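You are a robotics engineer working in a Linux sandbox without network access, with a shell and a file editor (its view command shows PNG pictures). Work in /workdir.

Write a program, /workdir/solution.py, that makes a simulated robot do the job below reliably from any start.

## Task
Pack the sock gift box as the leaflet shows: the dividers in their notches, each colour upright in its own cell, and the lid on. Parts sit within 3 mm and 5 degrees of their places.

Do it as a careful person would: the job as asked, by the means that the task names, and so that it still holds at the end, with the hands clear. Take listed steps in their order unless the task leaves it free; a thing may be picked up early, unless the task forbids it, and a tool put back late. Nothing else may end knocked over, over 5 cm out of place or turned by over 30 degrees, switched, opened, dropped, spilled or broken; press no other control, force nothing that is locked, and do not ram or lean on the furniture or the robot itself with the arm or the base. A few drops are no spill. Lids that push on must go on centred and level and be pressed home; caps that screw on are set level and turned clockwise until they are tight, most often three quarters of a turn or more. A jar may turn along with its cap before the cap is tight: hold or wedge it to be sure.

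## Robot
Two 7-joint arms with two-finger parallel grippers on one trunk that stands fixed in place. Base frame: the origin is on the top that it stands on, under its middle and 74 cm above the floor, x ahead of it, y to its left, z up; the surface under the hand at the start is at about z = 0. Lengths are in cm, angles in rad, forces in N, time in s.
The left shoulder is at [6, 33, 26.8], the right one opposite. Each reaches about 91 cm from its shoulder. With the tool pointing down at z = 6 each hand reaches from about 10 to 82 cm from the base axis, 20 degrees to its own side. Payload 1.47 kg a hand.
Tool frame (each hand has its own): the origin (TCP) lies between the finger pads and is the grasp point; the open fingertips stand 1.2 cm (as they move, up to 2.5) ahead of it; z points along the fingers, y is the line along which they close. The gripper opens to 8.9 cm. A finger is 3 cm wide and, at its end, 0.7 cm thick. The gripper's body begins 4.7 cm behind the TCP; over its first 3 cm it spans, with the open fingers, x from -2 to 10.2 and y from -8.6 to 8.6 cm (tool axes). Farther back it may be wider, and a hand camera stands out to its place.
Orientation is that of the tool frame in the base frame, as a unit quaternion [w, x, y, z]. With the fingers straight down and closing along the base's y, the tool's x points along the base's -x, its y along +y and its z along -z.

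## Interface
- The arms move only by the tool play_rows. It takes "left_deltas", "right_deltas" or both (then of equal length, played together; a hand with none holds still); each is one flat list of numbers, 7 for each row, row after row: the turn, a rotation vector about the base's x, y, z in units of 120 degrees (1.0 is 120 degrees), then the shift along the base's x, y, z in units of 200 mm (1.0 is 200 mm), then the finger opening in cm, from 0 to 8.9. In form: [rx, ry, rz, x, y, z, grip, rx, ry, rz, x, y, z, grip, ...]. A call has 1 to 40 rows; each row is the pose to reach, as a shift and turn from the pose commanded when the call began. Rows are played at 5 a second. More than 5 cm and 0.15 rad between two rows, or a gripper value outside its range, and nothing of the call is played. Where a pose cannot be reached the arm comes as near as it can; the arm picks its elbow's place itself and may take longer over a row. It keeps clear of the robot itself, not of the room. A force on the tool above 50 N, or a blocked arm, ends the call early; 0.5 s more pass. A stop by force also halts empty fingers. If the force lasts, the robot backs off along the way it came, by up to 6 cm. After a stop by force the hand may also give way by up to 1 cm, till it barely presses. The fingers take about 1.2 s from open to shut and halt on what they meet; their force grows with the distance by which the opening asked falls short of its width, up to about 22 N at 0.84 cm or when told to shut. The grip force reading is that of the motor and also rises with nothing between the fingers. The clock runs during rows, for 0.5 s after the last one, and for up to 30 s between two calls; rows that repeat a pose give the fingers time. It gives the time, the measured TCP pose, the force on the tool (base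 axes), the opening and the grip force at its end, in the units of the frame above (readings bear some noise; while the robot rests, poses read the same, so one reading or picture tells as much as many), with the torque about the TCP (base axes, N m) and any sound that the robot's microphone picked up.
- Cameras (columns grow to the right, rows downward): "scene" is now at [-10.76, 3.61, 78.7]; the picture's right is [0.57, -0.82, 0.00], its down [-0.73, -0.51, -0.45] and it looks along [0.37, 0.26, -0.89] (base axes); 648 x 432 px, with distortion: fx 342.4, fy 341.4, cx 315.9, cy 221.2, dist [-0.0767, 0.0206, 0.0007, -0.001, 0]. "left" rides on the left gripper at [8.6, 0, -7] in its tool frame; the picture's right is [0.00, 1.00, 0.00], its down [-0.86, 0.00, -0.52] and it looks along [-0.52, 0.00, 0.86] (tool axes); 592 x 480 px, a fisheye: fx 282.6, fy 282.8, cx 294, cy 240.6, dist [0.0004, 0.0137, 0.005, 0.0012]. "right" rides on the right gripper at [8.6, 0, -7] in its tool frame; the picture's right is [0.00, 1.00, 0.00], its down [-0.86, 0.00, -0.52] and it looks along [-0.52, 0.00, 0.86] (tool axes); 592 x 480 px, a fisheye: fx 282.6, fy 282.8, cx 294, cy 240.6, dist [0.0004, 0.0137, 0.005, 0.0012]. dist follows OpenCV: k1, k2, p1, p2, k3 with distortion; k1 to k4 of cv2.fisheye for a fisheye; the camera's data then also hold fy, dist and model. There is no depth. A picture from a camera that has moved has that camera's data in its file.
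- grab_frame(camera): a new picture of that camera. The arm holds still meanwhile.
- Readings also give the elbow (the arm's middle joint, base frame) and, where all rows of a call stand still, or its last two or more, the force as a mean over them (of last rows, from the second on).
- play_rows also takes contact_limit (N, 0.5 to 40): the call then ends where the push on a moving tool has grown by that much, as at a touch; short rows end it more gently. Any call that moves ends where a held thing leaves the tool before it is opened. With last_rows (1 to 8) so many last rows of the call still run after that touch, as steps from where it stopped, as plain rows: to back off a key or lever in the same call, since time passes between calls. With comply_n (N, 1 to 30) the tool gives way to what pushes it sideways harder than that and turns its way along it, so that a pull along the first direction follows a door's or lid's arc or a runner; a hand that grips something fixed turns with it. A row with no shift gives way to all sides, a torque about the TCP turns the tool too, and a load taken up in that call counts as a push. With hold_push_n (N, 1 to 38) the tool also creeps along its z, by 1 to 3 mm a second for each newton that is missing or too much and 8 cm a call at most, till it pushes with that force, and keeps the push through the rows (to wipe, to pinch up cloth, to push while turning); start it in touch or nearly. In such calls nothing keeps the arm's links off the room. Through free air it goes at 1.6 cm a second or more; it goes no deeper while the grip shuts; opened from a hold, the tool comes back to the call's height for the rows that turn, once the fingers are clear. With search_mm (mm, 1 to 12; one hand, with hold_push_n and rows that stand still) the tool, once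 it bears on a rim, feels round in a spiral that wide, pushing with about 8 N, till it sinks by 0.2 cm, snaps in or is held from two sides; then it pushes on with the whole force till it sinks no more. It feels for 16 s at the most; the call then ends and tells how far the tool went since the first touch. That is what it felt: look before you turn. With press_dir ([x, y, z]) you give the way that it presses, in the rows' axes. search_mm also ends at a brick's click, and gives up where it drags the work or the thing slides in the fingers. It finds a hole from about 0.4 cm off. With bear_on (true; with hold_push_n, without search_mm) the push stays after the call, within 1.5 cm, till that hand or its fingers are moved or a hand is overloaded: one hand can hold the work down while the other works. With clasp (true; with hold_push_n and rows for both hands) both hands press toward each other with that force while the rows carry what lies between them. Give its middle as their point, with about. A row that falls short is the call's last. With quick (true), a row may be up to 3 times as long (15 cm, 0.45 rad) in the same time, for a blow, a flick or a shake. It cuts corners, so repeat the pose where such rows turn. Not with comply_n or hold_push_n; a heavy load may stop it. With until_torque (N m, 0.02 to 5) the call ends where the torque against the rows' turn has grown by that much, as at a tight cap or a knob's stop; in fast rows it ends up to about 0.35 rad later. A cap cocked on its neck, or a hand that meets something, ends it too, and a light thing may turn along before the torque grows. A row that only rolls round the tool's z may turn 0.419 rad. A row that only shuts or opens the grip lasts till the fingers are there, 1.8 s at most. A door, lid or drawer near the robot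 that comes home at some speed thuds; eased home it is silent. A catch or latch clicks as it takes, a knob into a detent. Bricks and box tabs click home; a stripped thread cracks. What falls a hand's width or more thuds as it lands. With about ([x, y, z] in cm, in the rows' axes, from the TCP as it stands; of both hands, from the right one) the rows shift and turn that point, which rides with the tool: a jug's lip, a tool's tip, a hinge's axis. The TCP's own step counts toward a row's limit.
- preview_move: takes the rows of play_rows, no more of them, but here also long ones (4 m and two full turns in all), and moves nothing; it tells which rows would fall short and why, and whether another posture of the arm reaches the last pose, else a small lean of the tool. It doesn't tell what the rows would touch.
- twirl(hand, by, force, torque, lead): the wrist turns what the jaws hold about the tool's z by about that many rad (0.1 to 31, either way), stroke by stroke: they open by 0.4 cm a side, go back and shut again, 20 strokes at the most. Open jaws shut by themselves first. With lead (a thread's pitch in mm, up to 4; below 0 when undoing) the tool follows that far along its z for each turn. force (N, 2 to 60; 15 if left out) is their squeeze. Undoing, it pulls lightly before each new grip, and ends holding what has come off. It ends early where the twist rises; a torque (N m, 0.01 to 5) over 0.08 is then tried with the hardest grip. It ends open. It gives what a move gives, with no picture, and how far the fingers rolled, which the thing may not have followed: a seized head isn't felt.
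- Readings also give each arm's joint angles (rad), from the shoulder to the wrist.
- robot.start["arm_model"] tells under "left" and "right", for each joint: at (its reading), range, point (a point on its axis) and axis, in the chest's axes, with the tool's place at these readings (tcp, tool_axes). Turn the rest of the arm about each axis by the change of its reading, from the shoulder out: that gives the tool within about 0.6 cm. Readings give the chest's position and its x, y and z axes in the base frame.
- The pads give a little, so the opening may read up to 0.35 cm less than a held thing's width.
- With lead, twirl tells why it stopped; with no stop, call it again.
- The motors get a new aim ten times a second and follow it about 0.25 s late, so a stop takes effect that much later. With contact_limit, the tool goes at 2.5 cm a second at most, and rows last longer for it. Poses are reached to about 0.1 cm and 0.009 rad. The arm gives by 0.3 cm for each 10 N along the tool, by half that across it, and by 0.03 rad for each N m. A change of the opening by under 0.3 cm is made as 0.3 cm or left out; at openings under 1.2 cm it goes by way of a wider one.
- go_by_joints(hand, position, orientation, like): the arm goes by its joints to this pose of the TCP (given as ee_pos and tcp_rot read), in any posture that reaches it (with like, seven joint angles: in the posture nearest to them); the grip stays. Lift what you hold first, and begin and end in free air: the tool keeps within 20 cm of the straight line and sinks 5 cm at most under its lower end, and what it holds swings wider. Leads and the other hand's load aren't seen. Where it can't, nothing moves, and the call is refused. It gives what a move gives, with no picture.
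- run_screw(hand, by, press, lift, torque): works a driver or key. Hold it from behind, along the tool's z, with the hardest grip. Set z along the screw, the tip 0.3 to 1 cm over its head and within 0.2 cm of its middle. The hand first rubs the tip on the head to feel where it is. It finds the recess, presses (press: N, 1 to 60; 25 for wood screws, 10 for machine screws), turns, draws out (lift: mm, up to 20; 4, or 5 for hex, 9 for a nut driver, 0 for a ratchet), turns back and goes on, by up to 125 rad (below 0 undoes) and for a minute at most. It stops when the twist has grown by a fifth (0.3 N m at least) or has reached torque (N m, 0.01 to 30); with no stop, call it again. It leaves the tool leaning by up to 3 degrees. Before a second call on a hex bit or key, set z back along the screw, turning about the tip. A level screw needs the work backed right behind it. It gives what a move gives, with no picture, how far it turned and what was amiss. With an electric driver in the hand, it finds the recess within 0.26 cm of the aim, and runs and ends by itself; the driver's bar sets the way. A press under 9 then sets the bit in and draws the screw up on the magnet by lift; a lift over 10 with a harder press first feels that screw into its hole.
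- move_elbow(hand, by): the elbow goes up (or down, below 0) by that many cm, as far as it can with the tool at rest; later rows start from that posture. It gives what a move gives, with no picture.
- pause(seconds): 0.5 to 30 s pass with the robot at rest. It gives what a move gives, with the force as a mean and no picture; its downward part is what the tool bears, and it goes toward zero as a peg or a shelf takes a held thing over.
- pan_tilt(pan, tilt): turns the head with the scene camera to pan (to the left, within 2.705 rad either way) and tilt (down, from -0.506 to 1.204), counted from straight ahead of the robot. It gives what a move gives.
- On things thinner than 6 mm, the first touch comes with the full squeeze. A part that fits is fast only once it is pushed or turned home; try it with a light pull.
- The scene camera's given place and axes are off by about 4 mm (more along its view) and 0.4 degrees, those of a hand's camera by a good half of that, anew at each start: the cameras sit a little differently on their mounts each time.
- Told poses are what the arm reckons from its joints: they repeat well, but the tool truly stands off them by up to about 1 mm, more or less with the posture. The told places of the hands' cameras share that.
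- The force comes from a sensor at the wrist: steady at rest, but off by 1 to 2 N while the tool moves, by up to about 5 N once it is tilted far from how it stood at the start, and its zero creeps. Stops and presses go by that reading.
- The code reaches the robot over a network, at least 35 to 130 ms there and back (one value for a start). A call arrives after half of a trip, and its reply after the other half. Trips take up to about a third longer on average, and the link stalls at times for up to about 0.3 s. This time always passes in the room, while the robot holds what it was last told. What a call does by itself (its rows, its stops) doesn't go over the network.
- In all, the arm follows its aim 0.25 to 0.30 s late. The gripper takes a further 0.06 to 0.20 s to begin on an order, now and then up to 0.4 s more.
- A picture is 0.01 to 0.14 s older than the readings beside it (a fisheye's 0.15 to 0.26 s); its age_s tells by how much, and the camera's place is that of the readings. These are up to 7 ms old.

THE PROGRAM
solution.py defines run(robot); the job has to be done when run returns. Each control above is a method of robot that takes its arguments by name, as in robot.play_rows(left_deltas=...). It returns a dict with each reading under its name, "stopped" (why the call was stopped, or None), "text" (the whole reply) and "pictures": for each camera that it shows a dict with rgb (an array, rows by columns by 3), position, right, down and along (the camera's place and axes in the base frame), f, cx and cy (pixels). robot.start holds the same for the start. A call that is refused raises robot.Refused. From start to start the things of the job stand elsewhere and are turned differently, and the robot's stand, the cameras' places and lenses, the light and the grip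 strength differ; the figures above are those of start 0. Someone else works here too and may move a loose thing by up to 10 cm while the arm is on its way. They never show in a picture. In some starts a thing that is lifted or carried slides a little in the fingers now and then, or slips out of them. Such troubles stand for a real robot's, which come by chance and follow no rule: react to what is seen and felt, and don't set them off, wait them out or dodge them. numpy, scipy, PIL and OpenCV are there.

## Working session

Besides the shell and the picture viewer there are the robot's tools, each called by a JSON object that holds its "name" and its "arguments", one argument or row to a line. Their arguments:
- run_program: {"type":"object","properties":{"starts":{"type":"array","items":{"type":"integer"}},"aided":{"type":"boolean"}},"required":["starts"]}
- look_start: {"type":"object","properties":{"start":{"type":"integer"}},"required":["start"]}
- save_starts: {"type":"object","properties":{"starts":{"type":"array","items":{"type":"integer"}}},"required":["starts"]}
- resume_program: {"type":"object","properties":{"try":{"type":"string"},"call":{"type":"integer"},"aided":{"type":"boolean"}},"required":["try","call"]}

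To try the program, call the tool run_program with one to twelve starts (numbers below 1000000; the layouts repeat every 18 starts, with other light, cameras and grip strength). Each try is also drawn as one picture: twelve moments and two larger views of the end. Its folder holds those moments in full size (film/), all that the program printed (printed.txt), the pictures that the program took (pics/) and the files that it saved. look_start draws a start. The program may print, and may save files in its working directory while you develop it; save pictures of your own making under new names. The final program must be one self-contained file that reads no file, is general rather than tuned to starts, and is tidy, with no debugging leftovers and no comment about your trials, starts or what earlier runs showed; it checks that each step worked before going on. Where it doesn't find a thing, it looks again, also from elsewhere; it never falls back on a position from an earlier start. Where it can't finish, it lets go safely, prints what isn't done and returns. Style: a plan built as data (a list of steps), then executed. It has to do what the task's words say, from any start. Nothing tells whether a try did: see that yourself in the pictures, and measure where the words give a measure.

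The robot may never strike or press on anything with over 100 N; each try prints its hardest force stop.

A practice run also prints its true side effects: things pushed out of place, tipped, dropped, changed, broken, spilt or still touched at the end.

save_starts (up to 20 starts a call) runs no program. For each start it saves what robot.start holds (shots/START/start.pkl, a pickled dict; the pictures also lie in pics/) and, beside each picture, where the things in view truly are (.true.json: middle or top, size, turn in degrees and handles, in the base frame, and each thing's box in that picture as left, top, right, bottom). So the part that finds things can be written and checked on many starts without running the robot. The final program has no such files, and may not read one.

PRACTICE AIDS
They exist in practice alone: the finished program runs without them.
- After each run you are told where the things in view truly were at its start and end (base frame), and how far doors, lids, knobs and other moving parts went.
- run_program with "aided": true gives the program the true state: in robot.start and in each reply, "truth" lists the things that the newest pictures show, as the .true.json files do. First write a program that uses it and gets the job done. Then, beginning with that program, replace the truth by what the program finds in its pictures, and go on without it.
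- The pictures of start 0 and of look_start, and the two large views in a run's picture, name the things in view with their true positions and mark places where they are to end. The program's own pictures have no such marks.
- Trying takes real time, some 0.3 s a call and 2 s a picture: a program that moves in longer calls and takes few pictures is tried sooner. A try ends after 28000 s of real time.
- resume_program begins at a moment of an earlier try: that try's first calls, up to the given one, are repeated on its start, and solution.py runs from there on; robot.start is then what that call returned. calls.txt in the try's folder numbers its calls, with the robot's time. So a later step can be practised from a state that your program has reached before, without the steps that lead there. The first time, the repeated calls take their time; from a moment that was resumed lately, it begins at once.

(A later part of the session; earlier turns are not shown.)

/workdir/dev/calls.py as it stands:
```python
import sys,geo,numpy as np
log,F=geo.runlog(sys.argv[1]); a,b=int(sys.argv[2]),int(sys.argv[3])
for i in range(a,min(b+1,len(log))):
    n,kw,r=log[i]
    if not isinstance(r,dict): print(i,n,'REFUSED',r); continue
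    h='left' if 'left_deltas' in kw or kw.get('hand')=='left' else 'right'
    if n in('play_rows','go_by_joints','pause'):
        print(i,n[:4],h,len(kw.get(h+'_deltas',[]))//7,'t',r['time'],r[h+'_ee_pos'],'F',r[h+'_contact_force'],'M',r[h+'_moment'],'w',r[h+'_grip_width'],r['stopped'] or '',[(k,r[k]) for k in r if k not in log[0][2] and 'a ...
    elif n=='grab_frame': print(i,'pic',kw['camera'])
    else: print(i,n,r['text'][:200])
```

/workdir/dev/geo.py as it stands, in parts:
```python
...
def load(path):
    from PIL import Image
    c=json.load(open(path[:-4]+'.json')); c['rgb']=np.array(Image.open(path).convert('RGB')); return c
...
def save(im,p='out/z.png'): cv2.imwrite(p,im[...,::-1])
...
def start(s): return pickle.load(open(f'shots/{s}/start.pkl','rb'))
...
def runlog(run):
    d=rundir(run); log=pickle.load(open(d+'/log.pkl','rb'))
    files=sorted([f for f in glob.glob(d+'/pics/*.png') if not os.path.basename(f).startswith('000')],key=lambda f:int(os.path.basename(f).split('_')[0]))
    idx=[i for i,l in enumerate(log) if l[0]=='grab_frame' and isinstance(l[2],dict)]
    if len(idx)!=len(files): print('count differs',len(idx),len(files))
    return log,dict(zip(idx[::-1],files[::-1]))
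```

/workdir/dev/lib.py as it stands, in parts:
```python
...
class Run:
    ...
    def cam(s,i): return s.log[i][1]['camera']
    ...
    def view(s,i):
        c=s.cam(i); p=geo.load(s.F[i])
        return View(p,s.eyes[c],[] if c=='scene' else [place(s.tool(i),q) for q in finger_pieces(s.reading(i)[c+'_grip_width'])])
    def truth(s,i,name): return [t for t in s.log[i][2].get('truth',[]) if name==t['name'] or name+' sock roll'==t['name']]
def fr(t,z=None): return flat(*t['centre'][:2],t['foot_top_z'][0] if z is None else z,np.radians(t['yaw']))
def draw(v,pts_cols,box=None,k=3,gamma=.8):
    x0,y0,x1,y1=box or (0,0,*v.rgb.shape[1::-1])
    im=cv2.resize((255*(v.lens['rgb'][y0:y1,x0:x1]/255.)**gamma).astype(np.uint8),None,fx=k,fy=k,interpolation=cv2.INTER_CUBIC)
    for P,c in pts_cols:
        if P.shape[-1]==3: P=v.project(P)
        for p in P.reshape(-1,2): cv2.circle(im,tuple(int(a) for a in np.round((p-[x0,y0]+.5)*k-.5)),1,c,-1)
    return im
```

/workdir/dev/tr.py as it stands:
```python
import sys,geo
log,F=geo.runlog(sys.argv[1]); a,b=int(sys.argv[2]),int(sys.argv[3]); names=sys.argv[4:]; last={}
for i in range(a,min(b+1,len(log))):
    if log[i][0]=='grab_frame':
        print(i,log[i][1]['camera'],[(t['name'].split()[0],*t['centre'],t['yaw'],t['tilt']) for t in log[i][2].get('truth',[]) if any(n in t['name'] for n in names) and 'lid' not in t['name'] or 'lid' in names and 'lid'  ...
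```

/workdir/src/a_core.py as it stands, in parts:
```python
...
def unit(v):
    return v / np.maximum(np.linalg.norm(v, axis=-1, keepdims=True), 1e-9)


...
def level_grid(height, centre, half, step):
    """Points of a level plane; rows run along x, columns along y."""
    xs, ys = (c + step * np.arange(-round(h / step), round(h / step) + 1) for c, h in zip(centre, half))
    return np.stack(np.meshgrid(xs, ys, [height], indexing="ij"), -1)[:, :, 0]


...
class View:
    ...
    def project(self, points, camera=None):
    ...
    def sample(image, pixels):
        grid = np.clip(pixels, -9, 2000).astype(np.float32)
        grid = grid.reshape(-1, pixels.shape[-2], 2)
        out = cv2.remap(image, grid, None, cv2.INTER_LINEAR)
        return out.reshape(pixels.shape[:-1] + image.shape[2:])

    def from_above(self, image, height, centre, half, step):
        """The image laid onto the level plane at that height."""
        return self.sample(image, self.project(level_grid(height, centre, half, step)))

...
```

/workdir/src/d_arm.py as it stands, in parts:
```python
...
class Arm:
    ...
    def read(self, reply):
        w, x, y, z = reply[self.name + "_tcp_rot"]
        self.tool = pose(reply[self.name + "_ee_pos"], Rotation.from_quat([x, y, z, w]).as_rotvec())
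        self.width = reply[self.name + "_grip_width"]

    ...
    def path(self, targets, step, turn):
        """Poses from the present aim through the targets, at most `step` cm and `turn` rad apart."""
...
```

View /workdir/out/z.png

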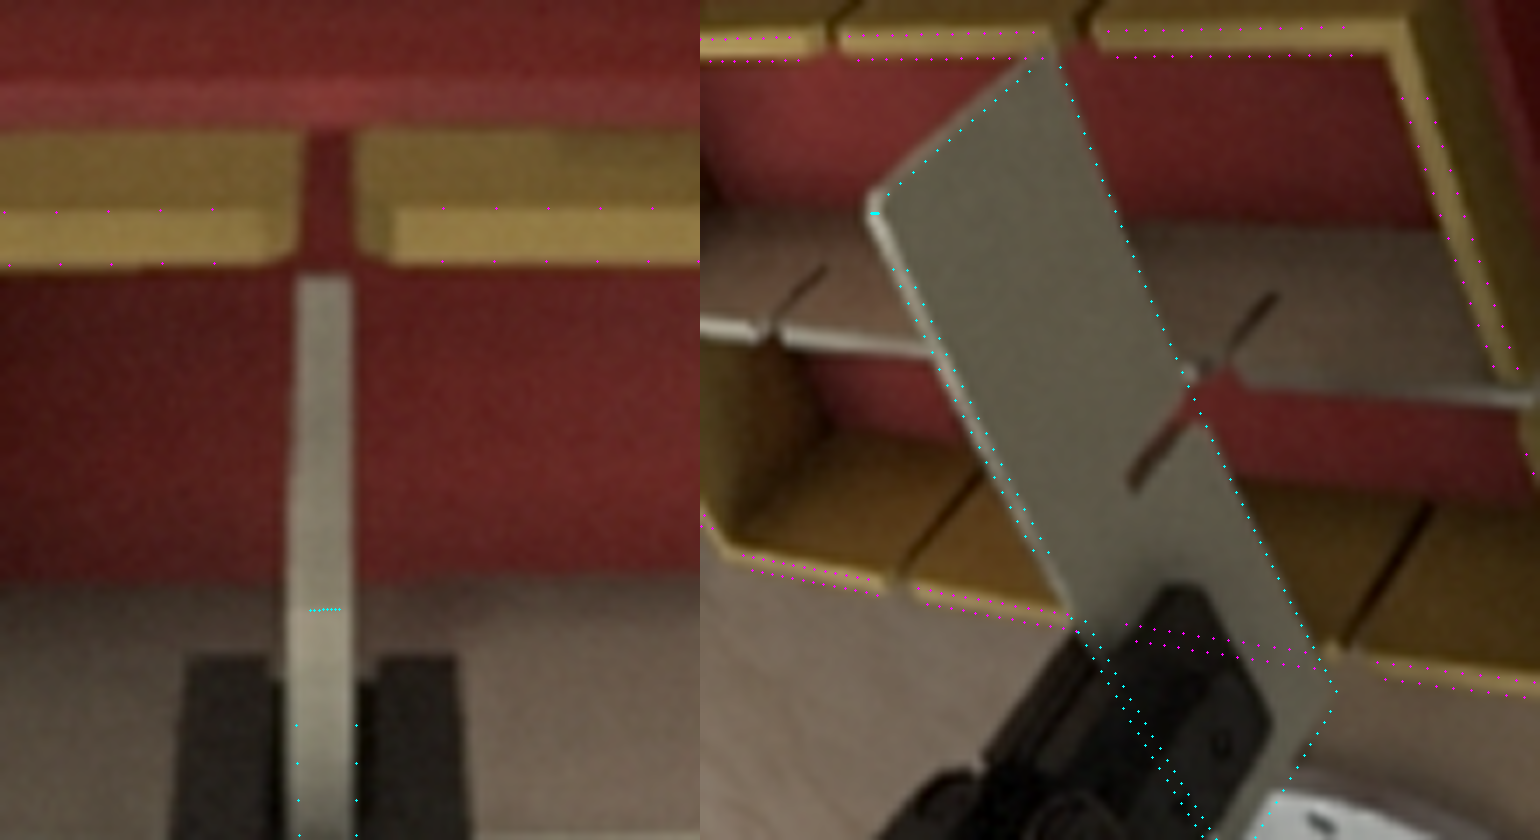

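```bash
cd /workdir && python dev/calls.py 10_0 125 137 | cut -c1-200; python dev/calls.py 10_2 55 66 | cut -c1-200; python dev/tr.py 10_2 55 66 short slotted; python dev/calls.py 10_2 104 114 j| cut -c1-250; cat > dev/q.py <<'E'
exec(open('dev/lib.py').read())
R=Run('10_0'); ims=[]
for i in 128,132,134:
    if i in R.F: ims.append(draw(R.view(i),[],(205,185,385,385),3,1))
R=Run('10_2')
for i in 60,64,104:
    if i in R.F: ims.append(cv2.resize(R.view(i).lens['rgb'],(740,600))[:,100:640])
print(sorted(R.F))
geo.save(np.vstack([np.hstack(ims[:3]),np.hstack((ims[3:]*3)[:3])]))
E
python dev/q.py
```

```text
125 pic right
126 play right 3 t 227.1 [33.83, -7.5, 11.96] F [-0.2, 0.0, 0.4] M [0.0, 0.0, -0.01] w 7.15  
127 play right 13 t 230.2 [33.84, -7.46, 6.51] F [0.1, 0.3, 0.4] M [-0.06, 0.04, -0.01] w 7.15  
128 pic right
129 play right 3 t 232.1 [33.85, -7.46, 6.52] F [0.0, 0.0, 0.6] M [-0.03, 0.02, 0.0] w 4.76  
130 play right 11 t 234.9 [33.8, -7.44, 14.32] F [0.1, 0.2, 0.0] M [-0.04, 0.03, 0.0] w 4.76  
131 play right 20 t 239.5 [27.97, 38.62, 13.86] F [0.0, -0.1, 0.1] M [-0.01, 0.01, 0.01] w 4.76  
132 pic right
133 play right 3 t 241.0 [27.87, 38.34, 13.3] F [-0.2, 0.1, 0.1] M [-0.03, -0.01, 0.0] w 4.76  
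134 pic right
135 play right 7 t 243.4 [27.83, 38.34, 10.7] F [-0.1, 0.2, 0.1] M [-0.04, -0.02, 0.01] w 4.76  
136 play right 29 t 244.9 [27.83, 38.35, 10.59] F [-0.1, 0.0, 0.9] M [-0.03, -0.04, 0.01] w 4.76 stopped in row 5 (right hand): the force on the tool changed by as much as was asked; the commanded pos
137 pic right
55 play left 3 t 115.9 [30.92, 53.68, 10.25] F [-0.1, -0.3, 0.3] M [0.04, -0.01, 0.01] w 2.28  
56 play left 11 t 118.8 [30.89, 53.63, 5.71] F [0.1, -0.2, 0.3] M [0.03, 0.01, 0.0] w 2.28  
57 pic left
58 play left 3 t 120.6 [30.89, 53.63, 5.7] F [0.0, -0.2, 0.1] M [0.02, 0.0, 0.01] w 0.28  
59 play left 11 t 122.4 [30.87, 53.59, 11.36] F [0.3, 0.1, 0.4] M [-0.02, 0.05, 0.0] w 0.0 stopped in row 7 (left hand): the held thing left the tool; the commanded pose is now the measured one [('sto
60 pic left
61 pic scene
62 play left 3 t 124.1 [30.86, 53.63, 11.37] F [0.2, -0.2, 0.0] M [0.02, 0.03, 0.01] w 2.2  
63 play left 4 t 125.5 [30.87, 53.6, 16.99] F [-0.1, -0.2, 0.1] M [0.03, 0.0, 0.0] w 2.2  
64 pic left
65 play left 18 t 129.7 [24.01, 54.01, 20.98] F [0.1, -0.1, -0.1] M [0.02, 0.01, 0.0] w 2.2  
66 pic left
57 left [('short', 27.5, 56.5, 3.1, -90.0, 0), ('short', 30.9, 56.5, 3.1, -90.0, 0), ('short', 34.3, 56.5, 3.1, -90.0, 0), ('slotted', 32.6, 56.5, 1.2, -90.0, 0)]
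60 left [('short', 27.3, 56.5, 3.1, -90.0, 8), ('short', 29.3, 56.3, 2.9, -90.0, 74), ('short', 34.3, 56.5, 3.1, -90.0, 0), ('slotted', 32.6, 56.5, 1.2, -90.0, 0)]
61 scene [('short', 27.3, 56.5, 3.1, -90.0, 8), ('short', 29.3, 56.3, 2.9, -90.0, 74), ('short', 34.3, 56.5, 3.1, -90.0, 0), ('slotted', 32.6, 56.5, 1.2, -90.0, 0)]
64 left [('short', 27.3, 56.5, 3.1, -90.0, 8), ('short', 29.3, 56.3, 2.9, -90.0, 74), ('short', 34.3, 56.5, 3.1, -90.0, 0), ('slotted', 32.6, 56.5, 1.2, -90.0, 0)]
66 left [('short', 27.3, 56.5, 3.1, -90.0, 8), ('short', 29.3, 56.3, 2.9, -90.0, 74), ('short', 34.3, 56.5, 3.1, -90.0, 0), ('slotted', 32.6, 56.5, 1.2, -90.0, 0)]
104 play left 14 t 201.3 [24.0, 53.99, 20.99] F [0.2, 0.0, 0.2] M [-0.01, 0.03, 0.01] w 2.0   [0.922, -0.93, -1.133, 2.328, 2.314, -1.408, 0.192]
105 pic left
106 play left 18 t 205.8 [24.03, 56.02, 20.96] F [0.0, 0.0, 0.1] M [-0.01, 0.0, 0.0] w 2.0   [0.693, -0.471, -1.26, 2.203, 2.648, -1.145, 1.257]
107 pic left
108 play left 18 t 210.4 [34.0, 50.01, 21.01] F [-0.2, -0.1, -0.1] M [0.02, -0.04, 0.0] w 2.0   [1.358, -0.785, -1.347, 2.115, 2.358, -1.339, 0.328]
109 pic left
110 play left 13 t 213.9 [30.01, 25.01, 20.96] F [-0.1, 0.0, 0.1] M [0.0, -0.01, 0.0] w 2.0   [1.625, -0.463, -0.991, 2.33, 2.716, -1.121, 0.885]
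111 pic left
112 play left 11 t 216.5 [31.48, 19.88, 21.0] F [-0.3, -0.1, 0.0] M [0.01, -0.04, 0.0] w 2.0  [('left hand out of reach, approached as far as the arm can', 'row 4 (row 4: the arm would meet the other arm; short by 2.8 cm and 0.07 rad)')] [2.354, -1.0
113 play left 15 t 220.1 [23.94, 54.03, 21.01] F [-0.1, -0.2, 0.0] M [0.02, -0.01, 0.0] w 2.0   [0.92, -0.941, -1.131, 2.33, 2.311, -1.412, 0.19]
114 pic left
[7, 9, 11, 13, 15, 20, 22, 24, 26, 27, 29, 31, 35, 38, 42, 44, 49, 51, 54, 57, 60, 61, 64, 66, 69, 72, 76, 78, 83, 86, 89, 92, 96, 98, 103, 105, 107, 109, 111, 114, 116, 118, 120, 123, 125, 127, 129, 132, 134, 136, 138]
```

View /workdir/out/z.png

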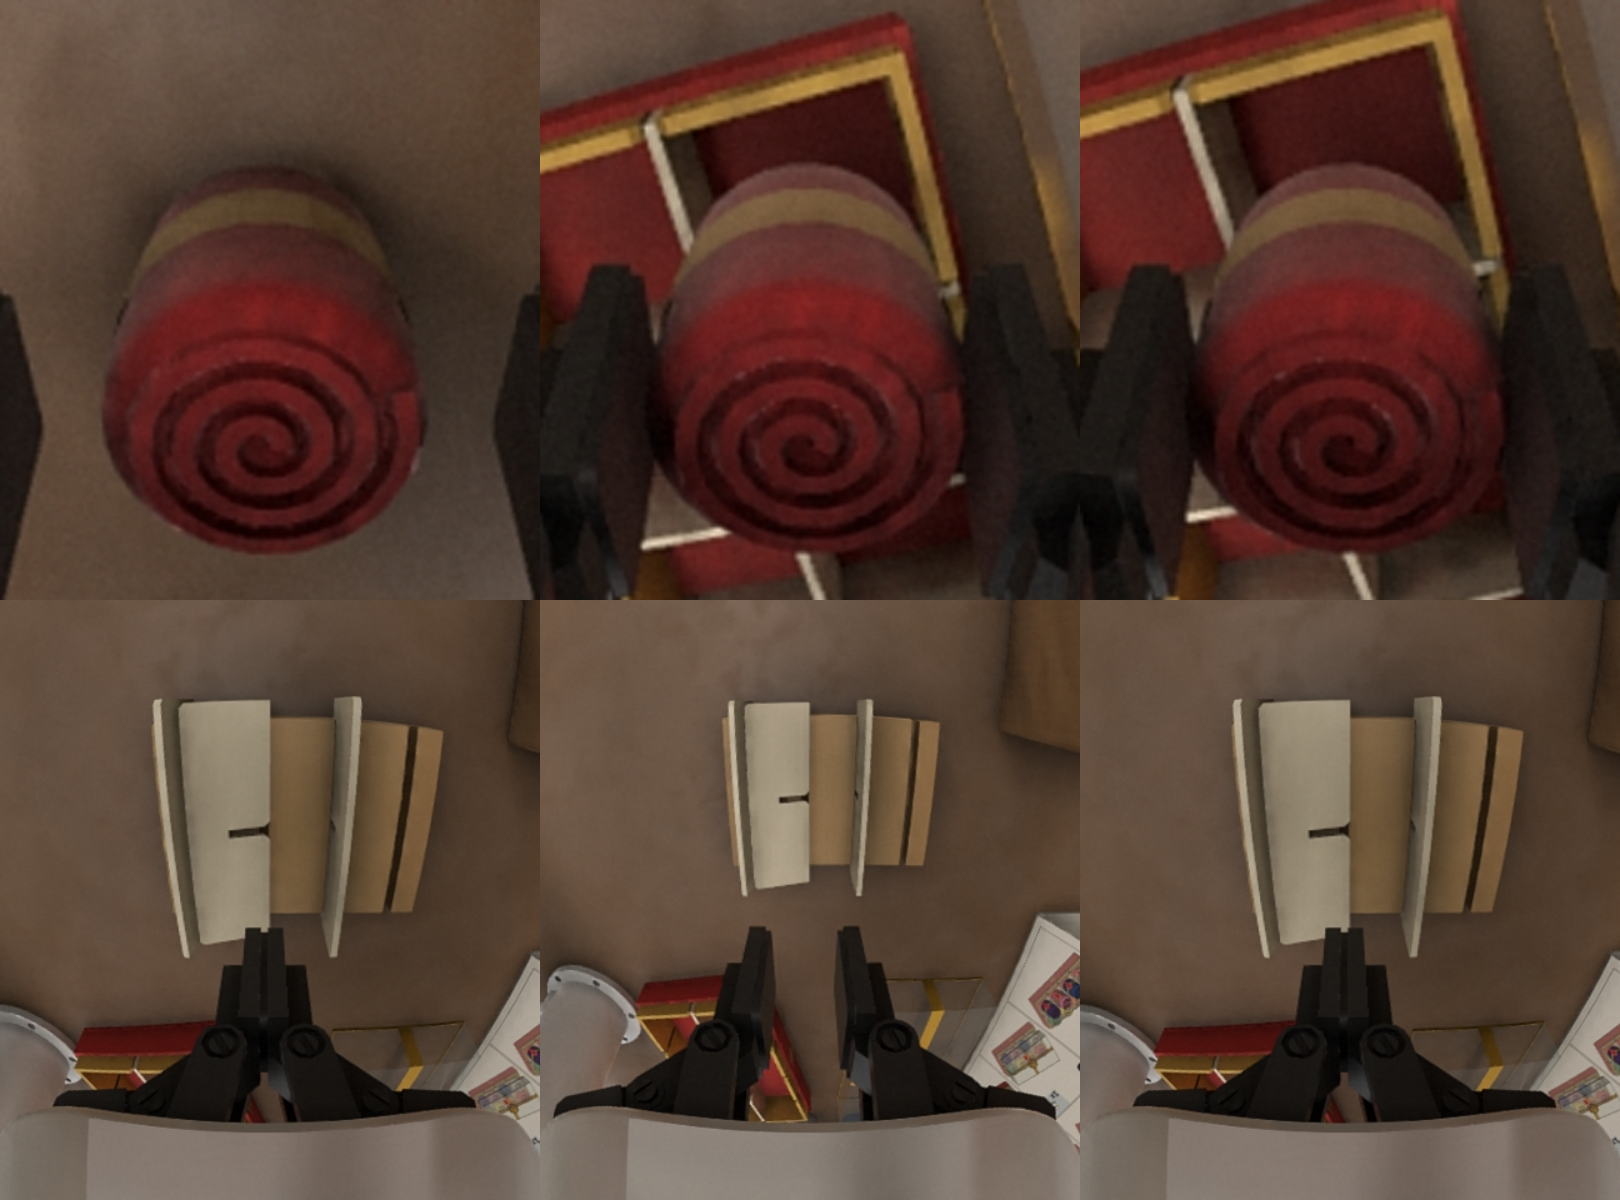

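```bash
cd /workdir && grep -v "preview fails" runs/010_start3/printed.txt | cut -c1-150; grep "preview fails" runs/010_start3/printed.txt | cut -c1-220 | head -14;  python dev/calls.py 10_3 100 165 j | grep -E "play right|go_b" | sed 's/F \[.*w / w/' | cut -c1-170; cat dev/kin.py; python - <<'E'
import pickle
s=pickle.load(open('shots/0/start.pkl','rb'))
for h in 'left','right': print(h,s['arm_model'][h])
E
```

```text
31 long divider left cost 0.5 
42   in hand [0.01 0.05 0.16] [-0.22  0.36] [1.   0.65] ('err', ([ 0.04,  0.08, -0.14]), 0, 0.2)
47   check -0.16 [0.02 0.  ] (([0.07, 0.04, 0.  ]), 0)
52 short divider left cost 1.3 
57   at grip None
63   in hand [-0.06 -0.01  0.11] [0.45 0.01] [1.   0.53] ('err', ([-0.06,  0.04, -0.2 ]), 0, 0.5)
65   stopped 2.27 (0, 0) [-0.01  0.01]
67   in hand [-0.05  0.01  0.02] [ 0.12 -0.1 ] [1.   0.47] ('err', ([ 0.05,  0.11, -0.25]), 1, 0.1)
69   stopped 2.32 (0.12, 0) [ 0.12 -0.03]
71   in hand [-0.    0.01  0.03] [-0.07 -0.03] [0.88 0.53] ('err', ([-0.02,  0.15, -0.2 ]), 1, 0.2)
76   check -0.18 [-0.15 -0.03] (([0.13, 0.08, 0.  ]), 0)
79 short divider left cost 0.0 
90   in hand [-0.14 -0.05  0.12] [0.17 0.06] [1.   0.61] ('err', ([ 0.04,  0.04, -0.11]), 0, 0.3)
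95   check -0.14 [0.01 0.02] (([-0.,  0.,  0.]), 0)
98 short divider left cost 0.0 
109   in hand [-0.09 -0.05  0.13] [ 0.57 -0.02] [1.   0.55] ('err', ([-0.  , -0.04, -0.13]), 0, 0.5)
114   check -0.10 [0.02 0.03] (([-0.01, -0.03,  0.  ]), 0)
119 red right cost 1.7 
125   at grip None
129   in hand [-0.01 -0.01  0.09] [ 1.09 -0.  ] [0.29] ('err', ([ 0.06, -0.11, -0.03]), 0, 1.0)
134   check -0.06 [-0.23  0.06] (([ 0.04, -0.1 , -0.  ]), 1)
142 orange right cost 2.5 
147   at grip [ 0.25 -0.29  0.  ]
151   in hand [-0.01  0.02  0.04] [ 0.25 -0.  ] [0.29] ('err', ([ 0.01,  0.  , -0.06]), 0, 0.5)
156   check -0.01 [-0.04  0.07] (([ 0.09,  0.01, -0.  ]), 0)
157 moved purple [ 29.85 -13.66] [ 28.29 -13.06]
167 TROUBLE yellow no way None [] None
178 TROUBLE yellow no way None [] None
189 TROUBLE yellow no way None [] None
200 TROUBLE yellow no way None [] None
cpu 19.594777955 calls 200
50 preview fails left [27.03  0.57  5.7   0.97  0.    0.  ] [30.63 -0.87  4.9   0.79  0.    0.  ] left hand would fall short: row 8 (row 8: the arm would meet the other arm; short by 6.9 cm and 0.0 rad; another posture o
51 preview fails left [27.03  0.57  5.7  -2.17  0.    0.  ] [30.63 -0.87  4.9  -2.35  0.    0.  ] left hand would fall short: row 7, 8 (row 7: joint 1, 5, 7 at its end (1 is at the shoulder); short by 3.4 cm and 0.855 ra
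118 preview fails right [32.94  0.35  6.5  -0.88  0.    0.  ] [60.63  1.22  6.9  -1.04  0.    0.  ] right hand would fall short: row 9, 10, 11 (row 9: the arm would meet the robot's body; short by 0.9 cm and 0.349 rad; a
137 preview fails left [41.81 -1.51  6.5  -2.15  0.    0.  ] [25.33 -0.63  6.9  -1.55  0.    0.  ] left hand would fall short: row 6, 7, 8, 9, 10, 11, 12 (row 6: joint 1, 7 at its end (1 is at the shoulder); short by 6.3
138 preview fails left [41.81 -1.51  6.5  -1.89  0.    0.  ] [25.33 -0.63  6.9  -1.29 -0.    0.  ] left hand would fall short: row 5, 6, 7, 8, 9, 10 (row 5: joint 1, 7 at its end (1 is at the shoulder); short by 7.5 cm a
139 preview fails left [41.81 -1.51  6.5  -1.63  0.    0.  ] [25.33 -0.63  6.9  -1.55  0.    0.  ] left hand would fall short: row 5, 6, 7, 8, 9, 10, 11 (row 5: joint 1, 7 at its end (1 is at the shoulder); short by 8.1 
140 preview fails left [41.81 -1.51  6.5  -1.63  0.    0.  ] [25.33 -0.63  6.9  -0.77 -0.   -0.  ] left hand would fall short: row 5, 6, 7, 8, 9, 10 (row 5: joint 1, 7 at its end (1 is at the shoulder); short by 8.1 cm a
141 preview fails left [41.81 -1.51  6.5  -2.41  0.    0.  ] [25.33 -0.63  6.9   1.59 -0.    0.  ] left hand would fall short: row 5, 6, 7, 8, 9, 10, 11, 12 (row 5: joint 1, 7 at its end (1 is at the shoulder); short by 
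158 preview fails right [39.12  0.53  6.5  -0.53  0.    0.  ] [49.44  1.16  6.9  -2.29  0.    0.  ] right hand would fall short: row 5, 6, 9, 10, 11 (row 5: the arm would meet the robot's body; short by 1.0 cm and 0.838 
159 preview fails right [39.12  0.53  6.5  -0.79  0.    0.  ] [49.44  1.16  6.9  -3.08 -0.    0.  ] right hand would fall short: row 5, 6, 7, 8, 9, 10 (row 5: the arm would meet the robot's body; short by 1.3 cm and 1.06
160 preview fails right [39.12  0.53  6.5  -0.79  0.    0.  ] [49.44  1.16  6.9  -5.43  0.    0.  ] right hand would fall short: row 5, 6, 7, 8, 9, 10 (row 5: the arm would meet the robot's body; short by 1.3 cm and 1.06
161 preview fails right [39.12  0.53  6.5  -0.27  0.    0.  ] [49.44  1.16  6.9  -3.34  0.    0.  ] right hand would fall short: row 6, 7, 10, 11 (row 6: the arm would meet the robot's body; short by 0.4 cm and 0.454 rad
162 preview fails right [39.12  0.53  6.5  -1.32  0.    0.  ] [49.44  1.16  6.9  -2.82 -0.    0.  ] right hand would fall short: row 5, 6, 7, 8 (row 5: the arm would meet the robot's body; short by 0.9 cm and 0.611 rad; 
163 preview fails right [39.12  0.53  6.5  -0.53  0.    0.  ] [26.91  1.19  6.5  -0.93  0.    0.  ] right hand would fall short: row 5, 6, 11 (row 5: the arm would meet the robot's body; short by 1.0 cm and 0.838 rad; an
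107 play right 6 t 197.6 [30.74, 0.25, 15.94]  w0.0   [-1.59, 0.115, 2.531, 2.356, -0.089, 0.88, 0.998]
115 play right 19 t 218.0 [36.94, -41.27, 27.91]  w0.0   [-2.299, 0.873, 2.356, 2.354, -0.574, 1.497, 0.579]
119 play right 23 t 225.8 [37.57, -23.95, 14.83]  w7.25   [-1.517, 1.107, 1.965, 2.56, -0.995, 1.388, -1.194]
120 play right 6 t 227.5 [36.91, -21.6, 12.99]  w7.25   [-1.421, 1.138, 1.908, 2.58, -1.063, 1.375, -1.436]
122 play right 3 t 228.8 [37.02, -20.9, 12.04]  w7.25   [-1.388, 1.126, 1.869, 2.578, -1.086, 1.346, -1.415]
123 play right 13 t 232.0 [37.03, -20.91, 6.46]  w7.25   [-1.339, 1.11, 1.677, 2.616, -1.239, 1.227, -1.375]
125 play right 3 t 234.1 [37.03, -20.91, 6.47]  w4.8   [-1.34, 1.11, 1.677, 2.616, -1.239, 1.227, -1.375]
126 play right 11 t 236.8 [36.98, -20.93, 14.28]  w4.8   [-1.405, 1.117, 1.941, 2.555, -1.021, 1.384, -1.435]
127 play right 21 t 241.6 [26.95, 23.94, 13.83]  w4.8   [0.449, 0.885, 1.121, 1.51, -0.819, 1.272, 0.187]
129 play right 7 t 243.9 [26.93, 23.85, 11.38]  w4.8   [0.464, 0.913, 1.087, 1.522, -0.834, 1.239, 0.202]
130 play right 29 t 250.0 [26.95, 23.79, 6.9]  wlies on the row's line, as far along as the tool got")] [0.473, 0.976, 1.047, 1.552, -0.895, 1.168, 0.23]
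131 play right 3 t 251.5 [26.94, 23.8, 6.89]  w5.69   [0.482, 0.976, 1.044, 1.543, -0.894, 1.178, 0.23]
132 play right 8 t 253.7 [26.95, 23.76, 13.9]  w5.69   [0.468, 0.878, 1.101, 1.491, -0.799, 1.292, 0.183]
135 play right 32 t 262.8 [36.92, -41.3, 28.02]  w5.66   [-2.218, 0.934, 2.325, 2.342, -0.627, 1.548, 0.634]
142 play right 21 t 268.3 [8.36, -8.73, 12.98]  w7.18   [-1.227, 0.777, 2.656, 2.922, -0.405, 0.976, 2.316]
144 play right 3 t 269.6 [8.95, -8.08, 11.99]  w7.18   [-1.227, 0.716, 2.621, 2.916, -0.422, 0.916, 2.3]
145 play right 13 t 272.8 [9.01, -8.1, 6.51]  w7.18   [-1.208, 0.508, 2.529, 2.983, -0.483, 0.644, 2.307]
147 play right 3 t 274.8 [9.02, -8.07, 6.54]  w4.8   [-1.206, 0.508, 2.527, 2.981, -0.482, 0.646, 2.306]
148 play right 11 t 277.6 [8.96, -8.07, 14.27]  w4.8   [-1.216, 0.777, 2.644, 2.876, -0.403, 1.016, 2.304]
149 play right 14 t 281.0 [26.46, 18.0, 13.92]  w4.8   [-1.304, -0.464, 2.396, 1.827, 0.372, 0.998, 2.075]
151 play right 7 t 283.2 [26.48, 17.9, 11.36]  w4.8   [-1.311, -0.501, 2.409, 1.861, 0.421, 0.937, 2.04]
152 play right 29 t 289.2 [26.54, 17.97, 6.97]  wlies on the row's line, as far along as the tool got")] [-1.351, -0.576, 2.464, 1.881, 0.483, 0.85, 2.0]
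153 play right 3 t 290.8 [26.54, 17.97, 6.97]  w5.66   [-1.351, -0.576, 2.464, 1.881, 0.483, 0.85, 2.0]
154 play right 8 t 292.9 [26.54, 17.91, 13.97]  w5.66   [-1.272, -0.471, 2.356, 1.836, 0.401, 0.997, 2.053]
import numpy as np, pickle
from scipy.spatial.transform import Rotation as Rot
class Arm:
    def __init__(s,m,chest):
        s.at=np.array(m['at']); s.rng=np.array(m['range']); s.pt=np.array(m['point'])+chest; s.ax=np.array(m['axis']); s.ax/=np.linalg.norm(s.ax,axis=1)[:,None]
        s.tcp=np.array(m['tcp'])+chest; s.R=np.array(m['tool_axes']).T
    def fk(s,q):
        R=np.eye(3); t=np.zeros(3); P=[];A=[]
        for i in range(7):
            p=R@s.pt[i]+t; a=R@s.ax[i]; P.append(p);A.append(a)
            Ri=Rot.from_rotvec(a*(q[i]-s.at[i])).as_matrix()
            R=Ri@R; t=Ri@(t-p)+p
        return R@s.tcp+t, R@s.R, np.array(P), np.array(A)
    def ik(s,p,R,q,n=100):
        q=np.array(q,float)
        for _ in range(n):
            p0,R0,P,A=s.fk(q)
            e=np.r_[p-p0,20*Rot.from_matrix(R@R0.T).as_rotvec()]
            if np.linalg.norm(e)<.01: break
            J=np.vstack([np.cross(A,p0-P).T,20*A.T])
            dq=J.T@np.linalg.solve(J@J.T+np.eye(6)*1.0,e)
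            dq*=min(1,.3/np.abs(dq).max())
            q=np.clip(q+dq,s.rng[:,0],s.rng[:,1])
        return q,np.linalg.norm(e)
def down(yaw):
    return Rot.from_euler('z',yaw).as_matrix()@np.diag([-1.,1,-1])
left {'at': [-0.5784, -0.54978, 0.25447, 2.3082, 0.13474, 1.37008, 2.75465], 'range': [[-3.05433, 3.05433], [-2.02458, 2.05949], [-3.05433, 3.05433], [-0.05236, 3.15905], [-3.05433, 3.05433], [-1.65806, 3.10669], [-3.05433, 3.05433]], 'point': [[6.0, 33.0, 0.0], [6.0, 33.0, 0.0], [-6.82, 24.63, 24.98], [-2.47, 25.89, 27.64], [30.42, 38.18, 28.36], [30.42, 38.18, 28.36], [37.46, 41.05, 18.66]], 'axis': [[0.0, 0.0, -1.0], [-0.5467, 0.8373, 0.0], [0.4375, 0.2857, -0.8526], [-0.3494, 0.9277, 0.1315], [-0.9075, -0.37, 0.1988], [-0.3776, 0.926, -0.0001], [-0.0005, -0.0002, 1.0]], 'slides': [False, False, False, False, False, False, False], 'tcp': [37.47, 41.05, 3.68], 'tool_axes': [[-1.0, -0.0002, -0.0005], [-0.0002, 1.0, 0.0002], [0.0005, 0.0002, -1.0]]}
right {'at': [0.56182, 0.33371, 0.19199, 1.49226, -0.06423, 1.32244, -2.38377], 'range': [[-3.05433, 3.05433], [-2.02458, 2.05949], [-3.05433, 3.05433], [-0.05236, 3.15905], [-3.05433, 3.05433], [-1.65806, 3.10669], [-3.05433, 3.05433]], 'point': [[6.0, -33.0, 0.0], [6.0, -33.0, 0.0], [14.12, -27.89, 27.69], [17.71, -24.45, 26.0], [43.51, -0.64, 25.05], [43.51, -0.64, 25.05], [49.02, 4.58, 15.35]], 'axis': [[0.0, 0.0, 1.0], [-0.5327, 0.8463, 0.0], [0.2773, 0.1745, 0.9448], [-0.6755, 0.7347, 0.0625], [0.7029, 0.6672, -0.2464], [-0.6884, 0.7254, 0.0002], [-0.0006, -0.0002, -1.0]], 'slides': [False, False, False, False, False, False, False], 'tcp': [49.01, 4.58, 0.37], 'tool_axes': [[-1.0, -0.0015, 0.0006], [-0.0015, 1.0, -0.0002], [-0.0006, -0.0002, -1.0]]}
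```

```bash
cd /workdir && for r in 10_3 10_0; do python - <<E
import sys; sys.path.insert(0,'dev')
import geo,numpy as np
np.set_printoptions(precision=2,suppress=True,linewidth=200)
log,F=geo.runlog('$r')
for h in 'right','left':
  last=np.zeros(3); n=0
  for i,(nm,kw,r) in enumerate(log):
    if isinstance(r,dict) and h+'_ee_pos' in r and (np.linalg.norm(np.array(r[h+'_ee_pos'])-last)>8 or nm=='go_by_joints' and kw['hand']==h):
        last=np.array(r[h+'_ee_pos']); b=np.array([6,33 if h=='left' else -33]); d=last[:2]-b; u=d/np.linalg.norm(d); e=np.array(r[h+'_elbow']); ee=e[:2]-b
        n+=1
        if n<(12 if h=='right' else 15): print(i,h[0],nm[:2],'r %.0f az %.2f z %.0f'%(np.linalg.norm(d),np.arctan2(d[1],d[0]),last[2]),np.array(r[h+'_joint angles']),'elbow along %.0f side %.0f z %.0f'%(ee@u,u[0]*ee[1]-u[1]*ee[0],e[2]))
E
done
```

```text
0 r st r 57 az 0.61 z 27 [ 0.31  0.36  0.38  1.48 -0.14  1.33 -2.44] elbow along 15 side -3 z 52
3 r go r 32 az -0.26 z 33 [-0.27 -0.55  0.01  2.25  0.    1.43  0.  ] elbow along -11 side 0 z 55
8 r pl r 51 az 1.24 z 13 [ 0.51  0.33  0.78  2.02 -0.3   0.9   1.61] elbow along 12 side -6 z 53
16 r pl r 34 az -0.08 z 26 [-2.12  0.77  2.3   2.34 -0.56  1.41  0.36] elbow along -5 side -18 z 50
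40 r pl r 37 az 0.85 z 16 [-1.73  0.3   2.59  2.51 -0.2   0.89  1.  ] elbow along -2 side -5 z 56
115 r pl r 32 az -0.26 z 28 [-2.3   0.87  2.36  2.35 -0.57  1.5   0.58] elbow along -6 side -20 z 48
119 r pl r 33 az 0.28 z 15 [-1.52  1.11  1.97  2.56 -0.99  1.39 -1.19] elbow along -1 side -26 z 42
123 r pl r 33 az 0.37 z 6 [-1.34  1.11  1.68  2.62 -1.24  1.23 -1.38] elbow along 2 side -26 z 40
127 r pl r 61 az 1.22 z 14 [ 0.45  0.89  1.12  1.51 -0.82  1.27  0.19] elbow along 21 side -13 z 44
135 r pl r 32 az -0.26 z 28 [-2.22  0.93  2.33  2.34 -0.63  1.55  0.63] elbow along -5 side -21 z 47
142 r pl r 24 az 1.47 z 13 [-1.23  0.78  2.66  2.92 -0.41  0.98  2.32] elbow along -15 side -10 z 51
0 l st r 35 az 0.04 z 30 [ 1.   -0.69 -0.78  2.24 -0.46  1.45 -2.73] elbow along -5 side 15 z 52
4 l go r 35 az 1.40 z 33 [-1.43 -0.42  0.02  2.15  0.01  1.41  1.73] elbow along -7 side -0 z 56
5 l go r 30 az 1.40 z 22 [-0.33 -0.1  -1.    2.12  3.04 -1.07 -0.32] elbow along 4 side 2 z 56
18 l pl r 26 az -0.21 z 15 [ 0.79 -0.1  -0.54  2.37  3.07 -0.86 -1.36] elbow along 3 side 1 z 56
19 l pl r 25 az -0.80 z 13 [ 1.42 -0.11 -0.58  2.45  3.05 -0.79 -1.72] elbow along 3 side 2 z 56
21 l pl r 25 az -0.79 z 21 [ 1.18 -0.23 -0.33  2.33  3.06 -1.04 -0.33] elbow along -1 side 2 z 56
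28 l pl r 28 az 0.86 z 21 [ 0.77 -0.68 -1.16  2.29  2.49 -1.24 -0.04] elbow along 6 side 16 z 51
31 l pl r 32 az 0.43 z 11 [ 1.55 -0.96 -1.5   2.31  2.09 -1.23 -0.95] elbow along 14 side 20 z 44
38 l pl r 23 az -0.73 z 9 [ 2.31 -0.49 -1.3   2.6   2.47 -0.81 -0.11] elbow along 5 side 12 z 53
47 l pl r 28 az 0.86 z 21 [ 0.88 -0.86 -1.14  2.32  2.36 -1.35  0.12] elbow along 8 side 20 z 48
52 l pl r 27 az 0.57 z 11 [ 1.3  -1.1  -1.33  2.53  2.04 -1.32 -0.91] elbow along 12 side 23 z 41
59 l pl r 27 az -1.03 z 10 [ 2.85 -0.33 -1.62  2.43  2.65 -0.76  1.51] elbow along 7 side 8 z 54
76 l pl r 28 az 0.86 z 21 [ 0.91 -0.91 -1.13  2.33  2.33 -1.39  0.17] elbow along 9 side 20 z 46
79 l pl r 30 az 0.51 z 11 [ 1.46 -0.34 -1.77  2.31  2.68 -0.83  1.55] elbow along 9 side 8 z 54
0 r st r 57 az 0.72 z 27 [ 0.56  0.33  0.19  1.49 -0.07  1.32 -2.38] elbow along 14 side -1 z 53
3 r go r 32 az -0.26 z 33 [-0.24 -0.54 -0.01  2.25 -0.01  1.44  0.01] elbow along -11 side -0 z 55
8 r pl r 62 az 1.27 z 13 [ 0.83  0.68  0.59  1.48 -0.41  1.11  1.64] elbow along 21 side -7 z 47
16 r pl r 39 az 0.11 z 25 [-0.84 -0.43  0.84  2.25  0.34  1.2  -0.63] elbow along -2 side 10 z 55
17 r pl r 32 az -0.26 z 28 [-1.04 -0.68  0.6   2.37  0.37  1.38 -0.37] elbow along -9 side 13 z 52
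40 r pl r 49 az 1.02 z 16 [-0.87 -0.7   1.68  2.01  0.77  1.18  0.48] elbow along 11 side 17 z 49
116 r pl r 32 az -0.26 z 28 [-1.06 -0.7   0.61  2.38  0.38  1.38 -0.38] elbow along -9 side 13 z 52
124 r pl r 38 az 0.74 z 13 [-0.38 -0.66  1.17  2.66  0.99  0.74 -0.75] elbow along -3 side 17 z 51
131 r pl r 75 az 1.27 z 14 [-1.44 -1.11  2.2   0.97  0.91  1.14 -0.33] elbow along 27 side 8 z 37
0 l st r 33 az 0.25 z 30 [-0.58 -0.55  0.26  2.31  0.13  1.37  2.75] elbow along -10 side -5 z 54
4 l go r 35 az 1.40 z 33 [-1.43 -0.42  0.02  2.16  0.01  1.4   1.73] elbow along -7 side -0 z 56
5 l go r 30 az 1.40 z 22 [-0.29 -0.1  -1.04  2.12  3.04 -1.07 -0.32] elbow along 4 side 2 z 56
18 l pl r 21 az 0.03 z 14 [ 0.57 -0.27 -0.49  2.56  2.97 -0.83 -1.43] elbow along -1 side 4 z 56
28 l pl r 28 az 0.86 z 21 [ 0.43 -0.31 -1.08  2.24  2.83 -1.08 -0.47] elbow along 3 side 8 z 55
31 l pl r 34 az 1.11 z 11 [ 0.95 -0.71 -1.68  2.2   2.29 -1.05 -1.24] elbow along 14 side 15 z 49
38 l pl r 19 az -0.05 z 10 [ 1.24 -0.43 -0.92  2.73  2.62 -0.75 -0.84] elbow along 0 side 10 z 55
47 l pl r 28 az 0.86 z 21 [ 0.59 -0.44 -1.14  2.25  2.69 -1.12 -0.31] elbow along 3 side 11 z 54
53 l pl r 26 az 1.05 z 11 [ 0.65 -1.03 -1.41  2.43  2.31 -1.15 -1.18] elbow along 8 side 24 z 43
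60 l pl r 24 az -0.38 z 9 [ 0.56 -0.26  0.04  2.72  2.86 -0.47  0.8 ] elbow along -2 side 0 z 57
77 l pl r 28 az 0.86 z 21 [ 0.52 -0.39 -1.11  2.25  2.75 -1.1  -0.38] elbow along 3 side 10 z 55
80 l pl r 32 az 1.19 z 11 [ 0.95 -0.34 -1.94  2.23  2.7  -0.83  1.44] elbow along 10 side 7 z 54
87 l pl r 22 az -0.14 z 10 [ 1.55 -0.38 -1.17  2.62  2.61 -0.75  0.78] elbow along 3 side 10 z 55
96 l pl r 28 az 0.86 z 21 [ 0.92 -0.93 -1.13  2.33  2.31 -1.41  0.19] elbow along 9 side 21 z 46
```

```bash
cd /workdir && cat > dev/q.py <<'E'
exec(open('dev/lib.py').read())
ims=[]
for r,i,n in ('10_3',121,'red'),('10_3',124,'red'),('10_3',133,'red'),('10_3',143,'orange'),('10_3',146,'orange'),('10_3',155,'orange'),('10_0',125,'red'),('10_0',128,'red'),(5,98,'white'),(5,105,'white'):
    R=Run(r); v=R.view(i); t=R.truth(i,n)[0]
    im=v.from_above(v.lens['rgb'],t['foot_top_z'][1],t['centre'][:2],(3,3),.02)
    im=(255*(im/im.max())**.7).astype(np.uint8); cv2.circle(im,(150,150),2,(0,255,255),-1); cv2.circle(im,(150,150),120,(0,255,255),1); cv2.putText(im,str(t['yaw']),(5,20),0,.6,(255,255,0))
    ims.append(im)
geo.save(np.vstack([np.hstack(ims[:5]),np.hstack(ims[5:])]))
E
python dev/q.py
```

```text
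(no output)
```

View /workdir/out/z.png

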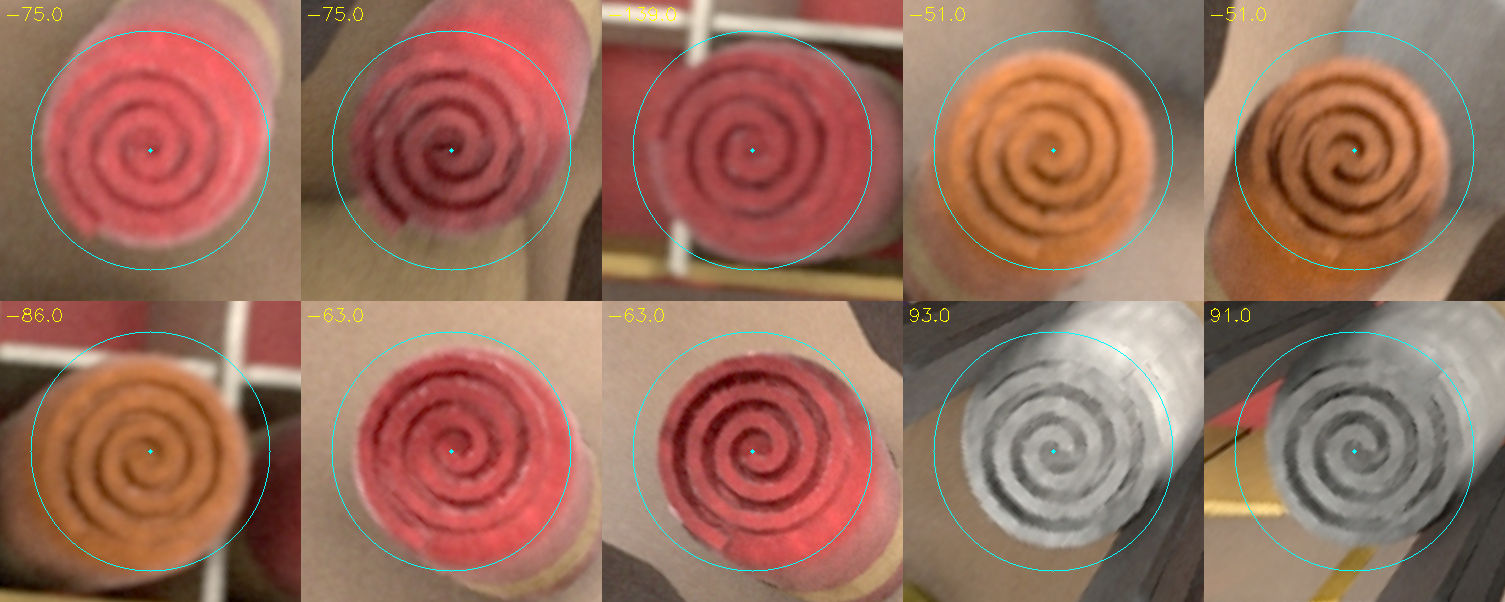

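```bash
cd /workdir && cat > dev/q.py <<'E'
exec(open('dev/lib.py').read())
from scipy.optimize import minimize
D=[]
for r in '10_3','10_0','7_0','7_1':
    R=Run(r)
    for i in R.F:
        if R.cam(i)=='scene' or i<27: continue
        v=None
        for t in R.log[i][2]['truth']:
            if 'roll' in t['name'] and t['tilt']==0:
                c=np.array([*t['centre'][:2],t['foot_top_z'][1]]); cam=np.array(R.log[i][2]['pictures'][R.cam(i)]['position']); d=cam-c
                if np.linalg.norm(d)<30 and d[2]/np.linalg.norm(d)>.55:
                    v=v or R.view(i)
                    if v.sample(v.shows,v.project(level_grid(c[2],c[:2],(1.8,1.8),.3))).mean()>.95: D.append((v,c,t,np.linalg.norm(d),d,r,i))
print(len(D))
g=level_grid(0,(0,0),(1.8,1.8),.08).reshape(-1,3); rr=np.hypot(g[:,0],g[:,1]); g=g[(rr<1.75)]; rr=rr[rr<1.75]; th=np.arctan2(g[:,1],g[:,0])
def field(v):
    if not hasattr(v,'hp'):
        L=np.log(v.rgb.sum(-1)); v.hp=L-cv2.GaussianBlur(L,(0,0),3)
    return v.hp
def corr(v,c,pitch,dome,ch=1,dz=0):
    P=g+c+(dz-dome*rr**2)[:,None]*Z; s=v.sample(field(v),v.project(P)); s=s-s.mean()
    return (s*np.exp(1j*(2*np.pi*rr/pitch+ch*th))).mean()/s.std()*1.414
def best(v,c,*a):
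    G=[(abs(corr(v,c+[x,y,0],*a)),x,y) for x in np.arange(-.2,.21,.1) for y in np.arange(-.2,.21,.1)]
    r=minimize(lambda x:-abs(corr(v,c+[*x,0],*a)),max(G)[1:],method='Nelder-Mead',options=dict(xatol=.005,fatol=1e-3,initial_simplex=np.array(max(G)[1:])+[[0,0],[.05,0],[0,.05]])); return -r.fun,r.x
S=[d for d in D if d[3]<19][:14]
for ch in 1,-1:
    print(ch,[round(np.mean([best(d[0],d[1],p,0,ch)[0] for d in S]),2) for p in (.44,.47,.5,.53,.56)])
geo.pickle.dump([(d[5],d[6],d[2]) for d in D],open('out/spir.pkl','wb'))
for ch in 1,-1:
  for dome in 0,.03,.06,.09:
    B=[best(d[0],d[1],.51,dome,ch) for d in S]
    print(ch,dome,np.mean([b[0] for b in B]),np.mean([b[1]@d[4][:2]/d[4][2]/(np.linalg.norm(d[4][:2])/d[4][2])**2 for b,d in zip(B,S)]))
E
python dev/q.py
```

```text
83
1 [np.float64(0.24), np.float64(0.33), np.float64(0.4), np.float64(0.44), np.float64(0.47)]
-1 [np.float64(0.33), np.float64(0.51), np.float64(0.66), np.float64(0.77), np.float64(0.83)]
1 0 0.41115972833506936 0.09256387560387065
1 0.03 0.4078139442588267 0.06181101031983551
1 0.06 0.4098907739638101 0.12356720654255411
1 0.09 0.4061275112213769 0.06811842266635441
-1 0 0.7057953476283361 -0.053982571275033975
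-1 0.03 0.6846228023906933 -0.09724010313249465
-1 0.06 0.6494784870994473 -0.14168693053913775
-1 0.09 0.6038983925265395 -0.19319465135284372
```

```bash
cd /workdir && python - <<'E'
s=open('dev/q.py').read()
s=s[:s.index("for ch in 1,-1:")]+'''
for dome in 0,.03,.06:
  for dz in 0,.08,.15:
    print(dome,dz,np.array([np.mean([best(d[0],d[1],p,dome,-1,-dz)[0] for d in S]) for p in (.55,.57,.59,.61)]))
B=[best(d[0],d[1],.58,0.,-1,-.1) for d in D]
for lo,hi in (0,15),(15,19),(19,24),(24,30):
    k=[i for i,d in enumerate(D) if lo<d[3]<=hi]; u=np.array([unit(D[i][4][:2]) for i in k]); e=np.array([B[i][1] for i in k])
    print(lo,hi,len(k),np.sort([B[i][0] for i in k])[[0,1,len(k)//2]],'toward cam',(e*u).sum(1).mean(),e.std(0),np.abs(e).max())
'''
open('dev/q.py','w').write(s)
E
python dev/q.py
```

```text
83
0 0 [0.816 0.838 0.842 0.83 ]
0 0.08 [0.814 0.839 0.846 0.837]
0 0.15 [0.812 0.839 0.848 0.841]
0.03 0 [0.803 0.83  0.839 0.832]
0.03 0.08 [0.8   0.83  0.841 0.837]
0.03 0.15 [0.797 0.829 0.843 0.84 ]
0.06 0 [0.771 0.803 0.817 0.816]
0.06 0.08 [0.767 0.801 0.817 0.819]
0.06 0.15 [0.762 0.798 0.817 0.821]
0 15 6 [0.621 0.763 0.809] toward cam -0.07276801137022976 [0.09  0.074] 0.15989990234375
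15 19 28 [0.76  0.791 0.843] toward cam -0.061874323012447184 [0.102 0.089] 0.20246429443359376
19 24 33 [0.568 0.644 0.789] toward cam -0.09524103030180135 [0.108 0.11 ] 0.24201049804687502
24 30 16 [0.53  0.619 0.756] toward cam -0.08734230598102877 [0.05  0.106] 0.307781982421875
```

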